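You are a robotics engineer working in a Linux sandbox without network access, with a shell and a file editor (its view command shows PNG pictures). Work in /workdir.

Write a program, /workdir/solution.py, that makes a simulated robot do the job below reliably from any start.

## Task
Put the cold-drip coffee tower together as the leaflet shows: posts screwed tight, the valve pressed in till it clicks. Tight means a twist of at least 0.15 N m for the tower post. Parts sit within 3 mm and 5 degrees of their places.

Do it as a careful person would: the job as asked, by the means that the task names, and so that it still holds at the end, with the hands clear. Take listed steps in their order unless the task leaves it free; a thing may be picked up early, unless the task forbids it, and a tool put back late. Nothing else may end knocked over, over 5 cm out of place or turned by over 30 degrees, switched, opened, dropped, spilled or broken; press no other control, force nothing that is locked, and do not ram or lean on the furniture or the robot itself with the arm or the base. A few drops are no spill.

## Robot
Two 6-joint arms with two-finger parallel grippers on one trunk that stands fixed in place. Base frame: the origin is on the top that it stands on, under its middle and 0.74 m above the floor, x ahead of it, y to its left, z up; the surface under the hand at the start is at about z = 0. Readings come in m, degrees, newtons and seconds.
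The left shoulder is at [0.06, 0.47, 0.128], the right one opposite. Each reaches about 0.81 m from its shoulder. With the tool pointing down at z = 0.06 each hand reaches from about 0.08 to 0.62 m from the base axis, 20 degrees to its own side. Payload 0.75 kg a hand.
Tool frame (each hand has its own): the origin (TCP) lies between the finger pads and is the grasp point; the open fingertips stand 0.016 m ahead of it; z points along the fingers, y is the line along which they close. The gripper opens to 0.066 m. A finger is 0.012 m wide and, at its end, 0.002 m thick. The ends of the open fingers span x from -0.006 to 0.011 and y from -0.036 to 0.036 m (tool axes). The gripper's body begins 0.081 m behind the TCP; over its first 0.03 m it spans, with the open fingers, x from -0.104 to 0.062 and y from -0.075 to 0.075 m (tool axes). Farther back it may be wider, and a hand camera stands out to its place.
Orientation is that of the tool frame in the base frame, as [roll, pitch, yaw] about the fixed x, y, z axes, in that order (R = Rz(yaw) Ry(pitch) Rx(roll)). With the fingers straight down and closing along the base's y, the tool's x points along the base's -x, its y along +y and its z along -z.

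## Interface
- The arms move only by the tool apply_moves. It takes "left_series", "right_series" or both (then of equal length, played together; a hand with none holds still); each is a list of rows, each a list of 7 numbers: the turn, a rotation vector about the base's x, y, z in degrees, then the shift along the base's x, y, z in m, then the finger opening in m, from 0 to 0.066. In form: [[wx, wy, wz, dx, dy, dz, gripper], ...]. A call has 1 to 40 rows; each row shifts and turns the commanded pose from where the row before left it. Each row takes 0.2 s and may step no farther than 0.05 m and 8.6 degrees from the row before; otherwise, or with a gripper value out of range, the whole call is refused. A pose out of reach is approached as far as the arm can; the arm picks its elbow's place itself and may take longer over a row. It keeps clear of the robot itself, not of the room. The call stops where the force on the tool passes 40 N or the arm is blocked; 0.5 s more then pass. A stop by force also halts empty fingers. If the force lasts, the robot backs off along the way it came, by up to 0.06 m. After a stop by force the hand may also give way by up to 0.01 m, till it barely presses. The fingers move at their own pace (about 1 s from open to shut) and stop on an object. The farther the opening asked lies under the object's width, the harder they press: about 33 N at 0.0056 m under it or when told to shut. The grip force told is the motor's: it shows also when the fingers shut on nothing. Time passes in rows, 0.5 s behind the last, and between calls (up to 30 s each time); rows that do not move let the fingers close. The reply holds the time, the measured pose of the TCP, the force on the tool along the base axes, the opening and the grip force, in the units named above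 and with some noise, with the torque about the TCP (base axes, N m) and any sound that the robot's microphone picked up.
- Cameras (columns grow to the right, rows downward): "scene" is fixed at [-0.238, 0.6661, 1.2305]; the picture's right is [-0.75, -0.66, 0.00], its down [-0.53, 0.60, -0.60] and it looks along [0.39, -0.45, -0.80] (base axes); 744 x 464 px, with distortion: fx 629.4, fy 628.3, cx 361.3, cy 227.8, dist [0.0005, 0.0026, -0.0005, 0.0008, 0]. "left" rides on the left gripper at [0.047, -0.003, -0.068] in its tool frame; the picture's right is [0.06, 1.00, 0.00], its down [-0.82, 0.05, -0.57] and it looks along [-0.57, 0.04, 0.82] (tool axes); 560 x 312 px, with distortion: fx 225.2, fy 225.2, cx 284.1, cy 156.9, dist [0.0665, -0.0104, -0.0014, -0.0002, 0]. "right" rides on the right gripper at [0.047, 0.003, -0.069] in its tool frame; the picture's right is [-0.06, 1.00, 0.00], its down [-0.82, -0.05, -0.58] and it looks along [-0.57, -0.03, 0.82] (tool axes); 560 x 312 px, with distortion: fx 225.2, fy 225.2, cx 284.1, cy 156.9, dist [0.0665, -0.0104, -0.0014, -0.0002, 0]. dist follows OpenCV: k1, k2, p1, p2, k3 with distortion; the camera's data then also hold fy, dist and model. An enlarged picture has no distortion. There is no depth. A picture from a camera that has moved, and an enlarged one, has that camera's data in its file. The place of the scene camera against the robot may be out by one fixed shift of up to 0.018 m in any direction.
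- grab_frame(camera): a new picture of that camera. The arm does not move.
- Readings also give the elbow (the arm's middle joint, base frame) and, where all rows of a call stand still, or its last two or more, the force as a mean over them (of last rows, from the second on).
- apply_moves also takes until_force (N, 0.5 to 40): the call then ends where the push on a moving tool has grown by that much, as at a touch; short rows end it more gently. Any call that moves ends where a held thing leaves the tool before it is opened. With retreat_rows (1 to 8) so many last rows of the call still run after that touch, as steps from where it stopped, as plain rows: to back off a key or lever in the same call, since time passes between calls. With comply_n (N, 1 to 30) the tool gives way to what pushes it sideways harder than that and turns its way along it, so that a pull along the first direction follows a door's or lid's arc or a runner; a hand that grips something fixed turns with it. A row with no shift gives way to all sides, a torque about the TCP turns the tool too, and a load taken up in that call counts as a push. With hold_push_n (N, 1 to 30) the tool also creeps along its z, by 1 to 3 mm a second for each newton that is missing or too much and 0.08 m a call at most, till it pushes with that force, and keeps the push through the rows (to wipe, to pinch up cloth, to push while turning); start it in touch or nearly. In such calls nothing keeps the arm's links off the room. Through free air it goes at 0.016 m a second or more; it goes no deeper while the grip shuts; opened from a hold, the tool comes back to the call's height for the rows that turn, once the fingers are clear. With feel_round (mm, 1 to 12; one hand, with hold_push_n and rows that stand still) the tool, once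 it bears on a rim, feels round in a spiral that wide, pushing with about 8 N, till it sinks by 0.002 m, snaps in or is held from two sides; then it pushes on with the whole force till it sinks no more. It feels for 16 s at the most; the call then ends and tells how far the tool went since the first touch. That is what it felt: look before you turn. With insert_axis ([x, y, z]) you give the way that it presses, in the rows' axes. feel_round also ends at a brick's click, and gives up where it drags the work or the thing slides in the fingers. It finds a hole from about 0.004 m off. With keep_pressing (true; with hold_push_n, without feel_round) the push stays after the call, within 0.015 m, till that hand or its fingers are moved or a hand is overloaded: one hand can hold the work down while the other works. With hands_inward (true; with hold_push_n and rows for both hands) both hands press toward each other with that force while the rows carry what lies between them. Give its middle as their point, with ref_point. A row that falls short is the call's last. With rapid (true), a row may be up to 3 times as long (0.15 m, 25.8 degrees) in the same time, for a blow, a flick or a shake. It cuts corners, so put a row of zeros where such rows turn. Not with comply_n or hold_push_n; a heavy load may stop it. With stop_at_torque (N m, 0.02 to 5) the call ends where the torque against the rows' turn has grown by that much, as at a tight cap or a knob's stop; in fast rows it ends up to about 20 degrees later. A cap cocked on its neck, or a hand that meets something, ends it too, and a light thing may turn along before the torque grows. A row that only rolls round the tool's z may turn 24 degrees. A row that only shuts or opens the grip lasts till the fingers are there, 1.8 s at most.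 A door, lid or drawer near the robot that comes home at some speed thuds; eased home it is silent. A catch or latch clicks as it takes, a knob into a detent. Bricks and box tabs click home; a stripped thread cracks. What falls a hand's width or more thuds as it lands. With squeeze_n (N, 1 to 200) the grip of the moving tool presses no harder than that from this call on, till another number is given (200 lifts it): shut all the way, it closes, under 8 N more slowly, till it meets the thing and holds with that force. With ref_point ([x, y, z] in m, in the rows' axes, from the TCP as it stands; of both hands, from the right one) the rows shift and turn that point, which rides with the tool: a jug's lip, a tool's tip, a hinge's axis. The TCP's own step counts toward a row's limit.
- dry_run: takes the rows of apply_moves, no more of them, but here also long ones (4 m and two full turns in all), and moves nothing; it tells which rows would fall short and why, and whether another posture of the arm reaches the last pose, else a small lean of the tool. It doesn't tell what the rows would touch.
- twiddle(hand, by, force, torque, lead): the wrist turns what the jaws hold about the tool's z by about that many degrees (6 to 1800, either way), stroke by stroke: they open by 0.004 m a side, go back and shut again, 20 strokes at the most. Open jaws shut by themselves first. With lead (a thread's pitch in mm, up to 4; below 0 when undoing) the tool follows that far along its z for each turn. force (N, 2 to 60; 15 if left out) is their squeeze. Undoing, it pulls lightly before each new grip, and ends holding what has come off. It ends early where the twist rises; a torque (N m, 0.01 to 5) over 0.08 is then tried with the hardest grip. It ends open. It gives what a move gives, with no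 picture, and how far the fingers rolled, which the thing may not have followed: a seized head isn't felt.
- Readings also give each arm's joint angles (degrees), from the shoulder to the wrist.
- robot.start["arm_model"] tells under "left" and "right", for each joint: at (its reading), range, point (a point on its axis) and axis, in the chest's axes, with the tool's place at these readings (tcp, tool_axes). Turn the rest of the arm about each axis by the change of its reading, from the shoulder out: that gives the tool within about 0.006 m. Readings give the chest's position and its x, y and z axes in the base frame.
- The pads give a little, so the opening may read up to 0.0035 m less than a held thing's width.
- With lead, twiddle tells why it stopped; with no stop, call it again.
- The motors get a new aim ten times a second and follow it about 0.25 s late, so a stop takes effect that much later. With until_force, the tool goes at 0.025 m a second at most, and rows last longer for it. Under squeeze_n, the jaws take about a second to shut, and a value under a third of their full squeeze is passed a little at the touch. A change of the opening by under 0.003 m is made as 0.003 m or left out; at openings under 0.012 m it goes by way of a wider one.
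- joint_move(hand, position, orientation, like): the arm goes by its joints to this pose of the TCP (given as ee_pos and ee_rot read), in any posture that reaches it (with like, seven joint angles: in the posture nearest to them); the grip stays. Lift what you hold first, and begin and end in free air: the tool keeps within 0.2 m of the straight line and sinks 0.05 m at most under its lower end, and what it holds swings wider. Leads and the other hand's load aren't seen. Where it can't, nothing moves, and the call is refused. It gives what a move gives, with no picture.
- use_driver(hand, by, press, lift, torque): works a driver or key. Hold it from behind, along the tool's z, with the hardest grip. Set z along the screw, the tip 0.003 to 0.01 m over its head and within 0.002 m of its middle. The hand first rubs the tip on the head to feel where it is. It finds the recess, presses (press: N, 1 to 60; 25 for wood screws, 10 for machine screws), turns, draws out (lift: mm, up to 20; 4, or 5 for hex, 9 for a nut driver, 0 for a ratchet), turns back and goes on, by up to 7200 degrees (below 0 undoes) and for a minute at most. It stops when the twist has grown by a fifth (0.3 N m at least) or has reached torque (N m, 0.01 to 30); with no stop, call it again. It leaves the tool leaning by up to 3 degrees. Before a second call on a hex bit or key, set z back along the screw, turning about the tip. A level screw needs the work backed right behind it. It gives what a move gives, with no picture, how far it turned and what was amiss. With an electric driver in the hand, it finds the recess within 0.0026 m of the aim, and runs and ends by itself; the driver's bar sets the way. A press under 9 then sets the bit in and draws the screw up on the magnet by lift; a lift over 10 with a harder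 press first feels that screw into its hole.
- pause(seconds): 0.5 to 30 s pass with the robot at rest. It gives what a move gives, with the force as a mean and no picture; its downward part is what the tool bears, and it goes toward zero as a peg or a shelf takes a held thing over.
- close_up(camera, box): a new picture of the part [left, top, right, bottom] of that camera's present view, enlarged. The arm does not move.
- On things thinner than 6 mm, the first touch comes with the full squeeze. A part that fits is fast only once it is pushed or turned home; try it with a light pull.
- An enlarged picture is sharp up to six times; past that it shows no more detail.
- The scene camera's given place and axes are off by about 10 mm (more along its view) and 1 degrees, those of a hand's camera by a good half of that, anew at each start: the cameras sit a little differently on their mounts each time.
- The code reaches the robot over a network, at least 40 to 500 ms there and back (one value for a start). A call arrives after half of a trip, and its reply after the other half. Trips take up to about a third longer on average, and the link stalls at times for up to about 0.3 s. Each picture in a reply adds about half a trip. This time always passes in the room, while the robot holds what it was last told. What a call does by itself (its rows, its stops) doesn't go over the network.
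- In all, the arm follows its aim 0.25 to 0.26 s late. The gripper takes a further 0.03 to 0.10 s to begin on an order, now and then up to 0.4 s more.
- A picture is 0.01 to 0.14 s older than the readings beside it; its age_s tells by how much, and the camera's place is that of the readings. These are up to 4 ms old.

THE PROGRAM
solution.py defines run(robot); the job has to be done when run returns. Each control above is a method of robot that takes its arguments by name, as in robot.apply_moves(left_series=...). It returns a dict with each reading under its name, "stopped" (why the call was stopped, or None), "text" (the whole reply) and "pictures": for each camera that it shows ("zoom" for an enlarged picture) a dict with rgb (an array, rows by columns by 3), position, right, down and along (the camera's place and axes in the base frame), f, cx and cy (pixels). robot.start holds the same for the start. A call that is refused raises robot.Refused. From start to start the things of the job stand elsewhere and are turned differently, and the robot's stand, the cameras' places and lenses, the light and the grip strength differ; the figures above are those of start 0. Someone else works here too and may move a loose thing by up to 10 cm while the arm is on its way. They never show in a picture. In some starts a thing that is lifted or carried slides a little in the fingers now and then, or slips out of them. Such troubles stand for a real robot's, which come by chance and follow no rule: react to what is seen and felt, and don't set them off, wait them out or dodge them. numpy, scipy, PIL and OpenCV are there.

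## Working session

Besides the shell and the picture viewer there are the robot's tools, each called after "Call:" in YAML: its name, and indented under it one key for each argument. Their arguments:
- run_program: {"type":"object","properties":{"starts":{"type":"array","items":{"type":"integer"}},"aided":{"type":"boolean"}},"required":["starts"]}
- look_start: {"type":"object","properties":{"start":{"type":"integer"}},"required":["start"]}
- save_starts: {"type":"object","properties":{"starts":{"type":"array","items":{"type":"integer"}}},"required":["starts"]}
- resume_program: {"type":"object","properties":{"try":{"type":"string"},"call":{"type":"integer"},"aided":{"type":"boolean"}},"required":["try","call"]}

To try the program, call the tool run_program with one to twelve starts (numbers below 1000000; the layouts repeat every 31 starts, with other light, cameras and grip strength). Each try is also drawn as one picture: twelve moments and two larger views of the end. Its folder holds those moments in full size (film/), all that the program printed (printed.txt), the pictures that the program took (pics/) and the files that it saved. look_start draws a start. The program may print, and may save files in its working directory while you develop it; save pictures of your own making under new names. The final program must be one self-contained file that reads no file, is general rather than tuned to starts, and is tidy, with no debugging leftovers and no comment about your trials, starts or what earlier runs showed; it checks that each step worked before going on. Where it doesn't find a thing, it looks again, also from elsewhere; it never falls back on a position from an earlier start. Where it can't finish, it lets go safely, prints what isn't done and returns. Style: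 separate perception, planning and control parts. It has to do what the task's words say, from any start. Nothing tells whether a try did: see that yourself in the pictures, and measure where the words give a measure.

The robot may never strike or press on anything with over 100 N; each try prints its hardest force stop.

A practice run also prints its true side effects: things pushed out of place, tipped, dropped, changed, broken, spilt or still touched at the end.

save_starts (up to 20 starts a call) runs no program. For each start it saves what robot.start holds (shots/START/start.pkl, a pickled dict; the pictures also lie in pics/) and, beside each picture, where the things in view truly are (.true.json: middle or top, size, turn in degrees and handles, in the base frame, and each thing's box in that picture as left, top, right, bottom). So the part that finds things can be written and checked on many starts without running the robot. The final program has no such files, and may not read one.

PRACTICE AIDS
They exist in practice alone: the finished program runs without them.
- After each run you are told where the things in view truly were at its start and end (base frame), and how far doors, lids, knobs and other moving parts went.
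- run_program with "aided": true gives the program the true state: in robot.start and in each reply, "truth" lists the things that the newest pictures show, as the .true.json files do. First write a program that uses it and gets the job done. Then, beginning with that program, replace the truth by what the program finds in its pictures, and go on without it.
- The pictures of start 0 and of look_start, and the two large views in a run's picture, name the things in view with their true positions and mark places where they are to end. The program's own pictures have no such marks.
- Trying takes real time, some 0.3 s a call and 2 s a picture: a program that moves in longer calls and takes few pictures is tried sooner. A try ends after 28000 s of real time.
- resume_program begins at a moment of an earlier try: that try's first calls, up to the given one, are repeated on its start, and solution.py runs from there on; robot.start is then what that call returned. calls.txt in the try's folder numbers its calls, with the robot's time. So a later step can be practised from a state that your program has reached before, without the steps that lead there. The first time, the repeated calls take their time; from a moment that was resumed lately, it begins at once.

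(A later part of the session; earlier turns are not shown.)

```bash
cd /workdir && ls -la . src dev runs && wc -l src/*.py && cat src/00_head.py src/10_solids.py
```

```text
.:
total 64
drwxr-xr-x  9 agent agent  4096 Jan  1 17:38 .
drwxr-xr-x 22 root  root   4096 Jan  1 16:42 ..
drwxr-xr-x  2 agent agent  4096 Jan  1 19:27 dev
drwxr-xr-x  2 agent agent  4096 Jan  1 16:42 pics
drwxr-xr-x 22 agent agent  4096 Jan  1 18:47 runs
drwxr-xr-x 22 agent agent  4096 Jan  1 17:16 shots
-rw-r--r--  1 agent agent 26325 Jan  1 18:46 solution.py
drwxr-xr-x  2 agent agent  4096 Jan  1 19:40 src
drwxr-xr-x  3 agent agent  4096 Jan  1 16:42 start0
drwxr-xr-x  2 agent agent  4096 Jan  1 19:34 tmp

dev:
total 88
drwxr-xr-x 2 agent agent 4096 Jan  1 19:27 .
drwxr-xr-x 9 agent agent 4096 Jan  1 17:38 ..
-rw-r--r-- 1 agent agent 1847 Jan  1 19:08 boot.py
-rw-r--r-- 1 agent agent 3889 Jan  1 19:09 boot2.py
-rw-r--r-- 1 agent agent 2867 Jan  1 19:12 colours.py
-rw-r--r-- 1 agent agent  774 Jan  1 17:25 e1.py
-rw-r--r-- 1 agent agent 1665 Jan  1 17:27 e2.py
-rw-r--r-- 1 agent agent 2671 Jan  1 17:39 e3.py
-rw-r--r-- 1 agent agent 1132 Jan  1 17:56 e4.py
-rw-r--r-- 1 agent agent 2916 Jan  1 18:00 e5.py
-rw-r--r-- 1 agent agent 3485 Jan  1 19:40 env.py
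-rw-r--r-- 1 agent agent 3075 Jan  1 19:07 fitfinger.py
-rw-r--r-- 1 agent agent 3241 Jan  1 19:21 flaws.py
-rw-r--r-- 1 agent agent 8900 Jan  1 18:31 geo0.py
-rw-r--r-- 1 agent agent 1334 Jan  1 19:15 gmm.py
-rw-r--r-- 1 agent agent 5250 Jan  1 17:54 lib0.py
-rw-r--r-- 1 agent agent 3052 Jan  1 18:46 s1.py
-rw-r--r-- 1 agent agent  786 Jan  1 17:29 sheet.py
-rw-r--r-- 1 agent agent 1164 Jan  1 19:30 tsearch.py

runs:
total 88
drwxr-xr-x 22 agent agent 4096 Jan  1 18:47 .
drwxr-xr-x  9 agent agent 4096 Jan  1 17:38 ..
drwxr-xr-x  4 agent agent 4096 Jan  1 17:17 002_start0
drwxr-xr-x  4 agent agent 4096 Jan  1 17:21 003_start4
drwxr-xr-x  4 agent agent 4096 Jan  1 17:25 004_start0
drwxr-xr-x  4 agent agent 4096 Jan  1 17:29 005_start0
drwxr-xr-x  4 agent agent 4096 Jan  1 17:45 006_start14
drwxr-xr-x  4 agent agent 4096 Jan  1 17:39 006_start18
drwxr-xr-x  4 agent agent 4096 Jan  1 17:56 007_start14
drwxr-xr-x  4 agent agent 4096 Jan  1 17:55 007_start18
drwxr-xr-x  4 agent agent 4096 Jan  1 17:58 008_start0
drwxr-xr-x  4 agent agent 4096 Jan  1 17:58 008_start14
drwxr-xr-x  4 agent agent 4096 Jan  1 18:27 009_start14
drwxr-xr-x  4 agent agent 4096 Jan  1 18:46 010_start4
drwxr-xr-x  4 agent agent 4096 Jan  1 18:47 011_start0
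drwxr-xr-x  4 agent agent 4096 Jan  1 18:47 011_start10
drwxr-xr-x  4 agent agent 4096 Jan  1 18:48 011_start11
drwxr-xr-x  4 agent agent 4096 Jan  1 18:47 011_start16
drwxr-xr-x  4 agent agent 4096 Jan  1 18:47 011_start2
drwxr-xr-x  4 agent agent 4096 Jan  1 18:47 011_start5
drwxr-xr-x  4 agent agent 4096 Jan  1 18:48 011_start6
drwxr-xr-x  4 agent agent 4096 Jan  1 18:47 011_start8

src:
total 96
drwxr-xr-x 2 agent agent  4096 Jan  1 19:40 .
drwxr-xr-x 9 agent agent  4096 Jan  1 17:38 ..
-rw-r--r-- 1 agent agent  3485 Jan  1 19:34 00_head.py
-rw-r--r-- 1 agent agent 11546 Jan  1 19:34 10_solids.py
-rw-r--r-- 1 agent agent  2449 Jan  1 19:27 12_parts.py
-rw-r--r-- 1 agent agent   982 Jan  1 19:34 14_furniture.py
-rw-r--r-- 1 agent agent  2563 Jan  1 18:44 20_arm_model.py
-rw-r--r-- 1 agent agent  2487 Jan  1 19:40 22_robot_shapes.py
-rw-r--r-- 1 agent agent 19627 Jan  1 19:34 30_vision.py
-rw-r--r-- 1 agent agent  6604 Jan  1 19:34 35_search.py
-rw-r--r-- 1 agent agent  6588 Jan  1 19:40 40_estimate.py
-rw-r--r-- 1 agent agent 11495 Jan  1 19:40 45_world.py
-rw-r--r-- 1 agent agent  6580 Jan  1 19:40 70_control.py
  110 src/00_head.py
  233 src/10_solids.py
   38 src/12_parts.py
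   18 src/14_furniture.py
   51 src/20_arm_model.py
   44 src/22_robot_shapes.py
  346 src/30_vision.py
  129 src/35_search.py
  161 src/40_estimate.py
  242 src/45_world.py
  146 src/70_control.py
 1518 total
"""Builds the cold-drip coffee tower with two arms.

The file has five parts:
  MODELS      the shapes of the parts and of the robot, and the arm's kinematics
  PERCEPTION  finds and follows the parts in pictures, and calibrates arms and cameras on them
  PLANNING    chooses hands, grasps, viewpoints and paths
  CONTROL     drives the soft arms to where they are wanted
  TASK        the leaflet's steps, each one checked and tried again where it failed

Lengths are in metres and angles in radians; shapes are written down in millimetres.
A pose is a 4 x 4 matrix. A nudge is a small shift and turn of a pose about its own origin.
"""
import functools
import itertools
from dataclasses import dataclass, field

import cv2
import numpy as np
from scipy import linalg, ndimage
from scipy.optimize import linear_sum_assignment
from scipy.spatial import ConvexHull
from scipy.spatial.transform import Rotation

MM = 0.001
DEG = np.pi / 180
X, Y, Z = range(3)
UP = np.array([0.0, 0.0, 1.0])
HANDS = ("left", "right")


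class Trouble(Exception):
    """Something did not go as planned; the step may be tried again."""


# ======================================================================================
# MODELS
# ======================================================================================

def shift(x=0.0, y=0.0, z=0.0):
    """The pose (or stack of poses) of a pure shift."""
    pose = np.zeros(np.broadcast(x, y, z).shape + (4, 4)) + np.eye(4)
    pose[..., 0, 3], pose[..., 1, 3], pose[..., 2, 3] = x, y, z
    return pose


def turn(axis, angle):
    """The pose (or stack of poses) of a pure turn about X, Y or Z."""
    i, j = (axis + 1) % 3, (axis + 2) % 3
    pose = np.zeros(np.shape(angle) + (4, 4)) + np.eye(4)
    pose[..., i, i] = pose[..., j, j] = np.cos(angle)
    pose[..., j, i] = np.sin(angle)
    pose[..., i, j] = -np.sin(angle)
    return pose


def frame(rotation, position):
    pose = np.eye(4)
    pose[:3, :3], pose[:3, 3] = rotation, position
    return pose


def inverse(pose):
    result = np.zeros_like(pose)
    result[..., :3, :3] = np.swapaxes(pose[..., :3, :3], -1, -2)
    result[..., :3, 3:] = -result[..., :3, :3] @ pose[..., :3, 3:]
    result[..., 3, 3] = 1
    return result


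def carry(pose, points):
    """Points, given in a pose's axes, in the axes that the pose is given in."""
    return points @ np.swapaxes(pose[..., :3, :3], -1, -2) + pose[..., None, :3, 3]


def nudged(pose, nudge):
    spin = cv2.Rodrigues(np.array(nudge[3:], float))[0]
    return frame(spin @ pose[:3, :3], pose[:3, 3] + nudge[:3])


def nudge_between(start, end, axis_only=False):
    """The nudge from one pose to another; with axis_only, a spin about their z is left out."""
    if axis_only:
        normal = cross_matrix(start[:3, Z]) @ end[:3, Z]
        spin = unit(normal) * np.arctan2(length(normal), start[:3, Z] @ end[:3, Z])
    else:
        spin = cv2.Rodrigues(end[:3, :3] @ start[:3, :3].T)[0].ravel()
    return np.concatenate([end[:3, 3] - start[:3, 3], spin])


def cross_matrix(v):
    return np.array([[0, -v[2], v[1]], [v[2], 0, -v[0]], [-v[1], v[0], 0]])


def length(vectors):
    return np.sqrt(np.sum(np.square(vectors), axis=-1))


def unit(vectors):
    return vectors / np.maximum(length(vectors), 1e-12)[..., None]


def tilt_of(pose):
    """The angle between a pose's z and straight up."""
    return np.arccos(np.clip(pose[..., Z, Z], -1, 1))


def midpoints(count):
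    return (np.arange(count) + 0.5) / count


MATERIALS = TABLE, WALNUT, BRASS, MAPLE, OAK, CLAY, SLATE, BLACK, STEEL, GLASS, PLAIN = range(11)


@dataclass
class Edges:
    """Points on the edges of a shape, as seen from some place."""
    points: np.ndarray
    tangents: np.ndarray
    normals: np.ndarray     # point out of the material
    outline: np.ndarray     # true where the shape ends in the picture, false on its creases

    def __len__(self):
        return len(self.points)

    def only(self, keep):
        return Edges(self.points[keep], self.tangents[keep], self.normals[keep], self.outline[keep])

    @staticmethod
    def joined(pieces):
        pieces = [Edges(*np.zeros((3, 0, 3)), np.zeros(0, bool))] + pieces
        return Edges(*(np.concatenate(column) for column in zip(*(vars(p).values() for p in pieces))))


class Lathe:
    """A turned solid. Its profile runs (radius, height) from the bottom round the outside.

    A third number in a profile point changes the material from there on.
    """

    def __init__(self, material, profile, at=(0, 0), painted=False):
        self.profile = np.array([point[:2] for point in profile], float) * MM
        self.materials = []
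        for point in profile[:-1]:
            material = point[2] if len(point) > 2 else material
            self.materials.append(material)
        self.at = np.array([*at, 0.0]) * MM
        self.painted = painted
        self.clear = material == GLASS
        self.steps = np.diff(self.profile, axis=0)
        self.faces = unit(self.steps[:, ::-1] * [1, -1])
        low, high = self.profile[:, 1].min(), self.profile[:, 1].max()
        self.centre = self.at + UP * (low + high) / 2
        self.radius = length(self.profile - [0, (low + high) / 2]).max()

    def edges(self, eye, spacing):
        eye = eye - self.at
        pieces = [self._rim(i, eye, spacing) for i in range(len(self.profile)) if self.profile[i, 0] > 0]
        pieces += [flank for i in range(len(self.steps)) for flank in self._flanks(i, eye, spacing)]
        edges = Edges.joined(pieces)
        edges.points += self.at
        return edges

    def _rim(self, i, eye, spacing):
        radius, height = self.profile[i]
        before, after = max(i - 1, 0), min(i, len(self.steps) - 1)
        angles = 2 * np.pi * midpoints(max(12, int(2 * np.pi * radius / spacing)))
        out = np.stack([np.cos(angles), np.sin(angles), 0 * angles], axis=1)
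        points = radius * out + height * UP
        sides = [self.faces[k, 0] * out + self.faces[k, 1] * UP for k in (before, after)]
        facing = [np.sum(side * (eye - points), axis=1) > 0 for side in sides]
        outline = facing[0] != facing[1]
        sharp = self.faces[before] @ self.faces[after] < 0.55
        marked = self.painted or self.materials[before] != self.materials[after]
        keep = outline | ((sharp or marked) & (facing[0] | self.clear))
        return Edges(points, np.cross(UP, out), unit(sides[0] + sides[1]), outline).only(keep)

    def _flanks(self, i, eye, spacing):
        (radius, height), (outward, upward) = self.profile[i], self.faces[i]
        if outward < 0.2 and not (self.clear and outward < -0.2):
            return
        cosine = (radius - upward / outward * (eye[Z] - height)) / max(length(eye[:2]), 1e-9)
        count = round(length(self.steps[i]) / spacing)
        if abs(cosine) >= 1 or count == 0:
            return
        along = self.profile[i] + midpoints(count)[:, None] * self.steps[i]
        for side in (1, -1):
            angle = np.arctan2(eye[Y], eye[X]) + side * np.arccos(cosine)
            plane = np.array([[np.cos(angle), np.sin(angle), 0], UP])
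            yield Edges(along @ plane, np.tile(unit(self.steps[i]) @ plane, (count, 1)),
                        np.tile(self.faces[i] @ plane, (count, 1)), np.full(count, outward > 0))

    def hit(self, origins, rays):
        """How far along each ray the surface is met first, and the material there."""
        o, d = (origins - self.at).T[:, :, None], rays.T[:, :, None]
        (r0, z0), (dr, dz) = self.profile[:-1].T, self.steps.T
        flat = np.abs(dz) < 1e-9
        with np.errstate(all="ignore"):
            slope = np.where(flat, 0, dr / dz)
            radius, growth = r0 + slope * (o[Z] - z0), slope * d[Z]
            a = d[X] ** 2 + d[Y] ** 2 - growth ** 2
            b = o[X] * d[X] + o[Y] * d[Y] - radius * growth
            root = np.sqrt(b * b - a * (o[X] ** 2 + o[Y] ** 2 - radius ** 2))
            reach = np.where(flat, (z0 - o[Z]) / d[Z], np.stack([(-b - root) / a, (-b + root) / a]))
            share = np.where(flat, (np.hypot(o[X] + reach * d[X], o[Y] + reach * d[Y]) - r0) / dr,
                             (o[Z] + reach * d[Z] - z0) / dz)
            reach = np.where((reach > 0) & (share >= 0) & (share <= 1), reach, np.inf).min(axis=0)
        return reach.min(axis=1), np.take(self.materials, reach.argmin(axis=1))

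    def distance(self, points):
        """The distance of each point from the surface, below zero inside."""
        points = points - self.at
        r = np.hypot(points[:, :1], points[:, 1:2]) - self.profile[:-1, 0]
        z = points[:, 2:] - self.profile[:-1, 1]
        dr, dz = self.steps.T
        share = np.clip((r * dr + z * dz) / (dr * dr + dz * dz), 0, 1)
        gap = np.hypot(r - share * dr, z - share * dz).min(axis=1)
        crossings = ((z < 0) != (z < dz)) & ((r * dz - z * dr) * dz < 0)
        return np.where(crossings.sum(axis=1) % 2, -gap, gap)

    def skin(self, spacing):
        """Points spread over the surface."""
        rings = []
        for start, step in zip(self.profile, self.steps):
            for radius, height in np.linspace(start, start + step, int(length(step) / spacing) + 1, False):
                angles = 2 * np.pi * midpoints(int(2 * np.pi * radius / spacing) + 3)
                rings.append(np.stack([radius * np.cos(angles), radius * np.sin(angles), height + 0 * angles], 1))
        return np.vstack(rings) + self.at


class Hull:
    """A convex solid round the given corners. Edges count only up to `rounded` from a corner."""

    def __init__(self, material, corners, rounded=0.0, painted=False):
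        self.corners = np.array(corners, float) * MM
        self.materials, self.rounded, self.painted, self.clear = [material], rounded * MM, painted, False
        hull = ConvexHull(self.corners)
        self.planes = np.unique(hull.equations.round(7), axis=0)
        self.triangles = self.corners[hull.simplices]
        self.creases = []
        for a, neighbours in enumerate(hull.neighbors):
            for k, b in enumerate(neighbours):
                sides = hull.equations[[a, b], :3]
                if a < b and sides[0] @ sides[1] < 0.999:
                    self.creases.append((*self.corners[np.delete(hull.simplices[a], k)], sides))
        self.centre = (self.corners.min(axis=0) + self.corners.max(axis=0)) / 2
        self.radius = length(self.corners - self.centre).max()

    def edges(self, eye, spacing):
        pieces = []
        for start, end, sides in self.creases:
            facing = sides @ (eye - start) > 0
            span = length(end - start) - 2 * self.rounded
            count = round(span / spacing)
            if count > 0 and (facing.sum() == 1 or (facing.all() and sides[0] @ sides[1] < 0.55)):
                tangent = unit(end - start)
                points = start + (self.rounded + span * midpoints(count))[:, None] * tangent
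                pieces.append(Edges(points, np.tile(tangent, (count, 1)), np.tile(unit(sides.sum(axis=0)), (count, 1)),
                                    np.full(count, not facing.all())))
        return Edges.joined(pieces)

    def hit(self, origins, rays):
        height = origins @ self.planes[:, :3].T + self.planes[:, 3]
        rate = rays @ self.planes[:, :3].T
        rate[rate == 0] = 1e-15
        reach = -height / rate
        enter = np.where(rate < 0, reach, 0).max(axis=1).clip(0)
        leave = np.where(rate > 0, reach, np.inf).min(axis=1)
        return np.where(enter < leave, enter, np.inf), np.full(len(rays), self.materials[0])

    def distance(self, points):
        return (points @ self.planes[:, :3].T + self.planes[:, 3]).max(axis=1)

    def skin(self, spacing):
        points = [self.corners]
        for a, b, c in self.triangles:
            count = int(max(length(b - a), length(c - b), length(a - c)) / spacing) + 1
            i, j = np.triu_indices(count + 1)
            points.append(a + np.outer(j / count, b - a) + np.outer(i / count, c - b))
        points = np.vstack(points)
        _, spaced = np.unique(np.round(points / spacing), axis=0, return_index=True)
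        return points[np.union1d(np.arange(len(self.corners)), spaced)]


def prism(material, outline, heights, **options):
    return Hull(material, [(x, y, z) for x, y in outline for z in heights], **options)


def box(material, xs, ys, zs, **options):
    return prism(material, list(itertools.product(xs, ys)), zs, **options)


def spot(material, radius, height, at=(0, 0)):
    """A round patch painted on a level face: an inlay, or the mouth of a hole."""
    return Lathe(material, [(radius, height), (0, height)], at, painted=True)


class Shape:
    """A rigid thing made of solids. Its origin is on its underside; round shapes turn about z."""

    def __init__(self, name, solids, colour=None):
        self.name, self.solids = name, solids
        self.colour = solids[0].materials[0] if colour is None else colour
        self.bulk = [solid for solid in solids if not solid.painted]
        self.round = len(solids) == 1 and isinstance(solids[0], Lathe)
        self.clear = solids[0].clear
        self.skin = np.vstack([solid.skin(max(7 * MM, solid.radius / 10)) for solid in self.bulk])
        self.coloured = np.vstack([solid.skin(solid.radius / 2) for solid in solids
                                   if set(solid.materials) != {PLAIN}] or [self.skin])
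        self.centre = (self.skin.min(axis=0) + self.skin.max(axis=0)) / 2 * ([0, 0, 1] if self.round else 1)
        self.radius = length(self.skin - self.centre).max()
        self.height = self.skin[:, Z].max()

    def edges(self, eye, spacing):
        """The edges that the shape itself does not hide from the eye."""
        pieces = []
        for solid in self.solids:
            edges = solid.edges(eye, spacing)
            for other in self.bulk:
                if other is not solid and not solid.painted:
                    edges = edges.only(other.distance(edges.points) > 0.1 * MM)
            pieces.append(edges)
        edges = Edges.joined(pieces)
        lifted = edges.points + 0.3 * MM * edges.normals
        return edges if self.clear else edges.only(self.hit(lifted, eye - lifted)[0] > 1)

    def hit(self, origins, rays):
        origins = np.broadcast_to(origins, rays.shape)
        reach, materials = np.full(len(rays), np.inf), np.full(len(rays), -1)
        directions = unit(rays)
        for solid in self.solids:
            offset = solid.centre - origins
            ahead = np.maximum(np.sum(offset * directions, axis=1), 0)
            near = np.flatnonzero(np.sum(offset * offset, axis=1) - ahead ** 2 <= solid.radius ** 2)
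            if len(near):
                found, material = solid.hit(origins[near], rays[near])
                first = found < reach[near]
                reach[near[first]], materials[near[first]] = found[first], material[first]
        return reach, materials

    def distance(self, points):
        return np.min([solid.distance(points) for solid in self.bulk], axis=0)
```

```bash
cd /workdir && cat src/12_parts.py src/14_furniture.py src/20_arm_model.py src/22_robot_shapes.py
```

```text
STUDS = [(-72, 0), (72, 0), (0, 62)]


def shelf(name, wood, middle):
    body = [(sx * x, sy * y) for x, y in ((35, 28), (88, 18)) for sx in (-1, 1) for sy in (-1, 1)]
    return Shape(name, [prism(wood, body, (0, 12), rounded=5), box(wood, (-16, 16), (28, 78), (0, 12), rounded=5),
                        *middle, *(spot(PLAIN, 4.6, 12.02, at) for at in STUDS)])


def bowl(name, material, hollow):
    return Shape(name, [Lathe(material, [(0, 0), (21.3, 0), (22.8, 1.5), (22.8, 7), (29, 7), (29, 20), *hollow])])


BASE = Shape("base", [
    box(SLATE, (-95, 95), (-53, 80), (0, 24), rounded=4),
    Lathe(BRASS, [(42, 24), (45, 24), (45, 30), (42, 30), (42, 24)]),
    *(Lathe(WALNUT, [(0, 24), (11, 24), (11, 126), (4, 126, BRASS), (4, 145), (3, 146), (0, 146)], at) for at in STUDS)])
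CARAFE = Shape("carafe", [Lathe(GLASS, [(0, 0), (41, 0), (41, 36), (27, 54), (27, 72), (25, 72), (25, 53),
                                        (39, 35), (39, 3), (0, 3)])])
FUNNEL = bowl("funnel", BLACK, [(4.5, 12.8), (4.5, 1), (0, 1)])
DARK_SHELF = shelf("dark shelf", WALNUT, [spot(PLAIN, 20, 12.02)])
POST = Shape("post", [Lathe(BRASS, [(0, 0), (11, 0), (11, 14, WALNUT), (11, 88), (4, 88, BRASS), (4, 99),
                                    (3, 100), (0, 100)])], WALNUT)
CUP = Shape("cup", [Lathe(GLASS, [(0, 0), (17.5, 0), (19, 1.5), (19, 18), (27, 18), (27, 74), (25, 74),
                                  (25, 21.5), (17, 21.5), (17, 3), (0, 3)])])
STONE = Shape("filter stone", [Lathe(CLAY, [(0, 0), (23, 0), (23, 5), (3, 5, PLAIN), (3, 29), (6, 29, STEEL),
                                            (6, 43), (0, 43)])])
DISH = bowl("sprinkler dish", STEEL, [(0, 12)])
PALE_SHELF = shelf("pale shelf", MAPLE, [spot(BRASS, 27, 12.02), spot(PLAIN, 12.8, 12.04)])
VALVE = Shape("valve", [Lathe(BRASS, [(0, 0), (2, 0), (5, 8), (5, 12), (11.3, 12), (12.5, 13.2), (12.5, 24), (24, 24),
                                      (24, 40), (16.8, 40), (16.8, 29), (0, 29)])])
FLASK = Shape("flask", [Lathe(GLASS, [(0, 0), (14.3, 0), (15.8, 1.5), (15.8, 10), (38, 10), (38, 50), (35, 56), (27, 64),
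                                      (27, 80), (25, 80), (25, 63), (33, 55), (36, 49), (36, 13), (13.5, 13),
                                      (13.5, 3), (0, 3)])])
LID = Shape("lid", [Lathe(WALNUT, [(0, 0), (21.3, 0), (22.8, 1.5), (22.8, 8), (28, 8), (28, 13), (9, 13, BRASS),
                                   (9, 25.7), (7.7, 27), (0, 27)])])




def printed(material, xs, heights, layer):
    """A patch on the leaflet's leaning face."""
    corners = [(x, -97 + 0.574 * z - lift, z) for x in xs for z in heights for lift in (0.1 * layer, 0)]
    return Hull(material, corners, painted=True)


LEAFLET = Shape("leaflet", [
    Hull(PLAIN, [(x, y, z) for x in (-210, 210) for y, z in ((-97, 0), (55, 265), (58, 263), (-93, 0))]),
    printed(BLACK, (92, 190), (14, 73), 1), printed(MAPLE, (96, 186), (25, 49), 2),
    printed(PLAIN, (121, 161), (14, 73), 3)], BLACK)
RACK = Shape("rack", [box(OAK, (-130, 130), (-57, 57), (0, 4)),
                      *(box(OAK, (x - 23, x + 23), (y - 4.5, y + 4.5), (4, 12))
                        for x, y in ((102, 0), (43, -46), (43, 46), (-40, 0), (-97, -46), (-97, 46)))])
BLOCK = Shape("block", [box(OAK, (-30, 30), (-85, 85), (0, 26)),
                        spot(PLAIN, 17, 26.02, (0, 50)), spot(PLAIN, 13.5, 26.02, (0, -50))])
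WORK_AREA = np.array([[-0.04, -0.56], [0.74, 0.54]])
SHOULDERS = {"left": np.array([0.06, 0.47, 0.128]), "right": np.array([0.06, -0.47, 0.128])}
UPPER_ARM, ELBOW_OFFSET, FOREARM, WRIST_TO_TCP = 0.3, 0.05955, 0.3, 0.1997
JOINT_AXES = [Z, Y, Y, X, Y, X]
WAIST, SHOULDER, ELBOW, FOREARM_ROLL, WRIST_PITCH, WRIST_ROLL = range(6)
JOINT_RANGE = np.array([[-175, 175], [-104, 70], [11.3, 178], [-175, 175], [0, 126], [-175, 175]]) * DEG
FULLY_OPEN = 0.066
FINGERTIP = 0.016


def link_poses(hand, q):
    """The poses of the six links, each with its origin on its joint, and of the tool."""
    q = np.moveaxis(q, -1, 0)
    links = [shift(*SHOULDERS[hand]) @ turn(Z, q[WAIST])]
    links.append(links[-1] @ turn(Y, q[SHOULDER]))
    links.append(links[-1] @ shift(ELBOW_OFFSET, 0, UPPER_ARM) @ turn(Y, q[ELBOW] - np.pi / 2))
    links.append(links[-1] @ shift(FOREARM) @ turn(X, q[FOREARM_ROLL]))
    links.append(links[-1] @ turn(Y, q[WRIST_PITCH]))
    links.append(links[-1] @ turn(X, q[WRIST_ROLL]))
    return links + [links[-1] @ shift(WRIST_TO_TCP) @ turn(Y, np.pi / 2)]


def tool_pose(hand, q):
    return link_poses(hand, q)[-1]


def joints_for(hand, tool):
    """The elbow-up joint angles for a tool pose (or a stack of them); NaN where it is too far."""
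    wrist = tool[..., :3, 3] - WRIST_TO_TCP * tool[..., :3, Z] - SHOULDERS[hand]
    waist = np.arctan2(wrist[..., Y], wrist[..., X])
    span, upper = length(wrist), np.hypot(UPPER_ARM, ELBOW_OFFSET)
    with np.errstate(invalid="ignore"):
        lean = np.arccos(wrist[..., Z] / span) - np.arccos((upper ** 2 + span ** 2 - FOREARM ** 2) / (2 * upper * span))
        bend = np.pi - np.arccos((upper ** 2 + FOREARM ** 2 - span ** 2) / (2 * upper * FOREARM))
    shoulder = lean - np.arctan2(ELBOW_OFFSET, UPPER_ARM)
    rest = turn(Y, np.pi / 2 - lean - bend) @ turn(Z, -waist) @ tool @ turn(Y, -np.pi / 2)
    return np.stack([waist, shoulder, lean + bend - shoulder, np.arctan2(rest[..., 1, 0], -rest[..., 2, 0]),
                     np.arccos(np.clip(rest[..., 0, 0], -1, 1)), np.arctan2(rest[..., 0, 1], rest[..., 0, 2])], -1)


def joint_twists(links, point):
    """How a point on the tool shifts and turns with each joint: a 6 x 6 matrix."""
    axes = np.array([link[:3, axis] for link, axis in zip(links, JOINT_AXES)])
    levers = point - np.array([link[:3, 3] for link in links[:6]])
    return np.vstack([np.cross(axes, levers).T, axes.T])


def gravity_levers(links):
    """For each joint, the lever with which a weight at the gripper turns it forward."""
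    return -joint_twists(links, links[-1][:3, 3] - 0.1 * links[-1][:3, Z])[Z]




@functools.lru_cache(maxsize=64)
def finger_ends(opening):
    """The front parts of both fingers, in the tool's axes, at an opening given in millimetres."""
    corners = np.array([(8, 0, 16), (8, 1.75, 16), (-2, 0, 16), (-2, 1.75, 16),
                        (18.8, 2, -40), (18.8, 26.9, -40), (-22.6, 5.7, -40), (-22.6, 26.9, -40)])
    return Shape("fingers", [Hull(BLACK, (corners + [0, opening / 2, 0]) * [1, side, 1]) for side in (1, -1)])


@functools.lru_cache(maxsize=64)
def finger_roots(opening):
    section = ((19, -39), (32, -52), (32, -66), (20, -81), (-22, -39), (-29, -60), (-22, -81))
    corners = np.array([(x, opening / 2 + y, z) for x, z in section for y in (3, 27 if z > -40 else 34)])
    return Shape("finger roots", [Hull(BLACK, corners * [1, side, 1]) for side in (1, -1)])


def fingers(opening):
    millimetres = round(opening / MM, 1)
    return finger_ends(millimetres), finger_roots(millimetres)


GRIPPER_BODY = Shape("gripper", [
    box(BLACK, (-29, 29), (-75, 75), (-108, -81)), box(BLACK, (-28, 28), (-25, 25), (-150, -108)),
    box(BLACK, (-105, -28), (-32, 32), (-135, -85)), box(BLACK, (28, 64), (-12, 12), (-95, -66))])
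# The links behind the gripper, each in the axes that `link_poses` gives it.
LINKS = [
    Shape("turret", [Lathe(BLACK, [(0, -128), (66, -128), (66, -55), (50, -45), (50, 20), (0, 20)])]),
    Shape("upper arm", [box(BLACK, (-22, 22), (-55, 55), (-20, 70)), box(BLACK, (-12, 12), (-22, 22), (70, 235)),
                        box(BLACK, (-22, 78), (-55, 55), (235, 322))]),
    Shape("forearm", [box(BLACK, (-18, 60), (-55, 55), (-20, 20)), box(BLACK, (60, 200), (-24, 24), (-24, 20))]),
    Shape("wrist motors", [box(BLACK, (-100, 15), (-38, 38), (-20, 20))]),
    Shape("wrist", [box(BLACK, (-18, 70), (-28, 28), (-18, 55))])]
ARM_FOOT = Shape("arm foot", [Lathe(BLACK, [(0, 0), (108, 0), (108, 12), (0, 12)]),
                              box(BLACK, (-200, -50), (-55, 55), (0, 55))])
TRUNK = Shape("trunk", [
    Lathe(PLAIN, [(0, 0), (52, 0), (52, 35), (42, 40), (42, 75), (25, 125), (0, 125)]),
    Hull(PLAIN, [(35 - 0.34 * z + x, y, z) for z in (100, 700) for x, y in ((-22, 0), (22, 0), (0, -22), (0, 22))])])
FIXTURES = [(TRUNK, np.eye(4)), *((ARM_FOOT, shift(x, y)) for x, y, _ in SHOULDERS.values())]


def arm_shapes(links, opening):
    """An arm's shapes with their poses; the fingers come last."""
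    return [*zip(LINKS, links), *((shape, links[-1]) for shape in (GRIPPER_BODY, *fingers(opening)))]
```

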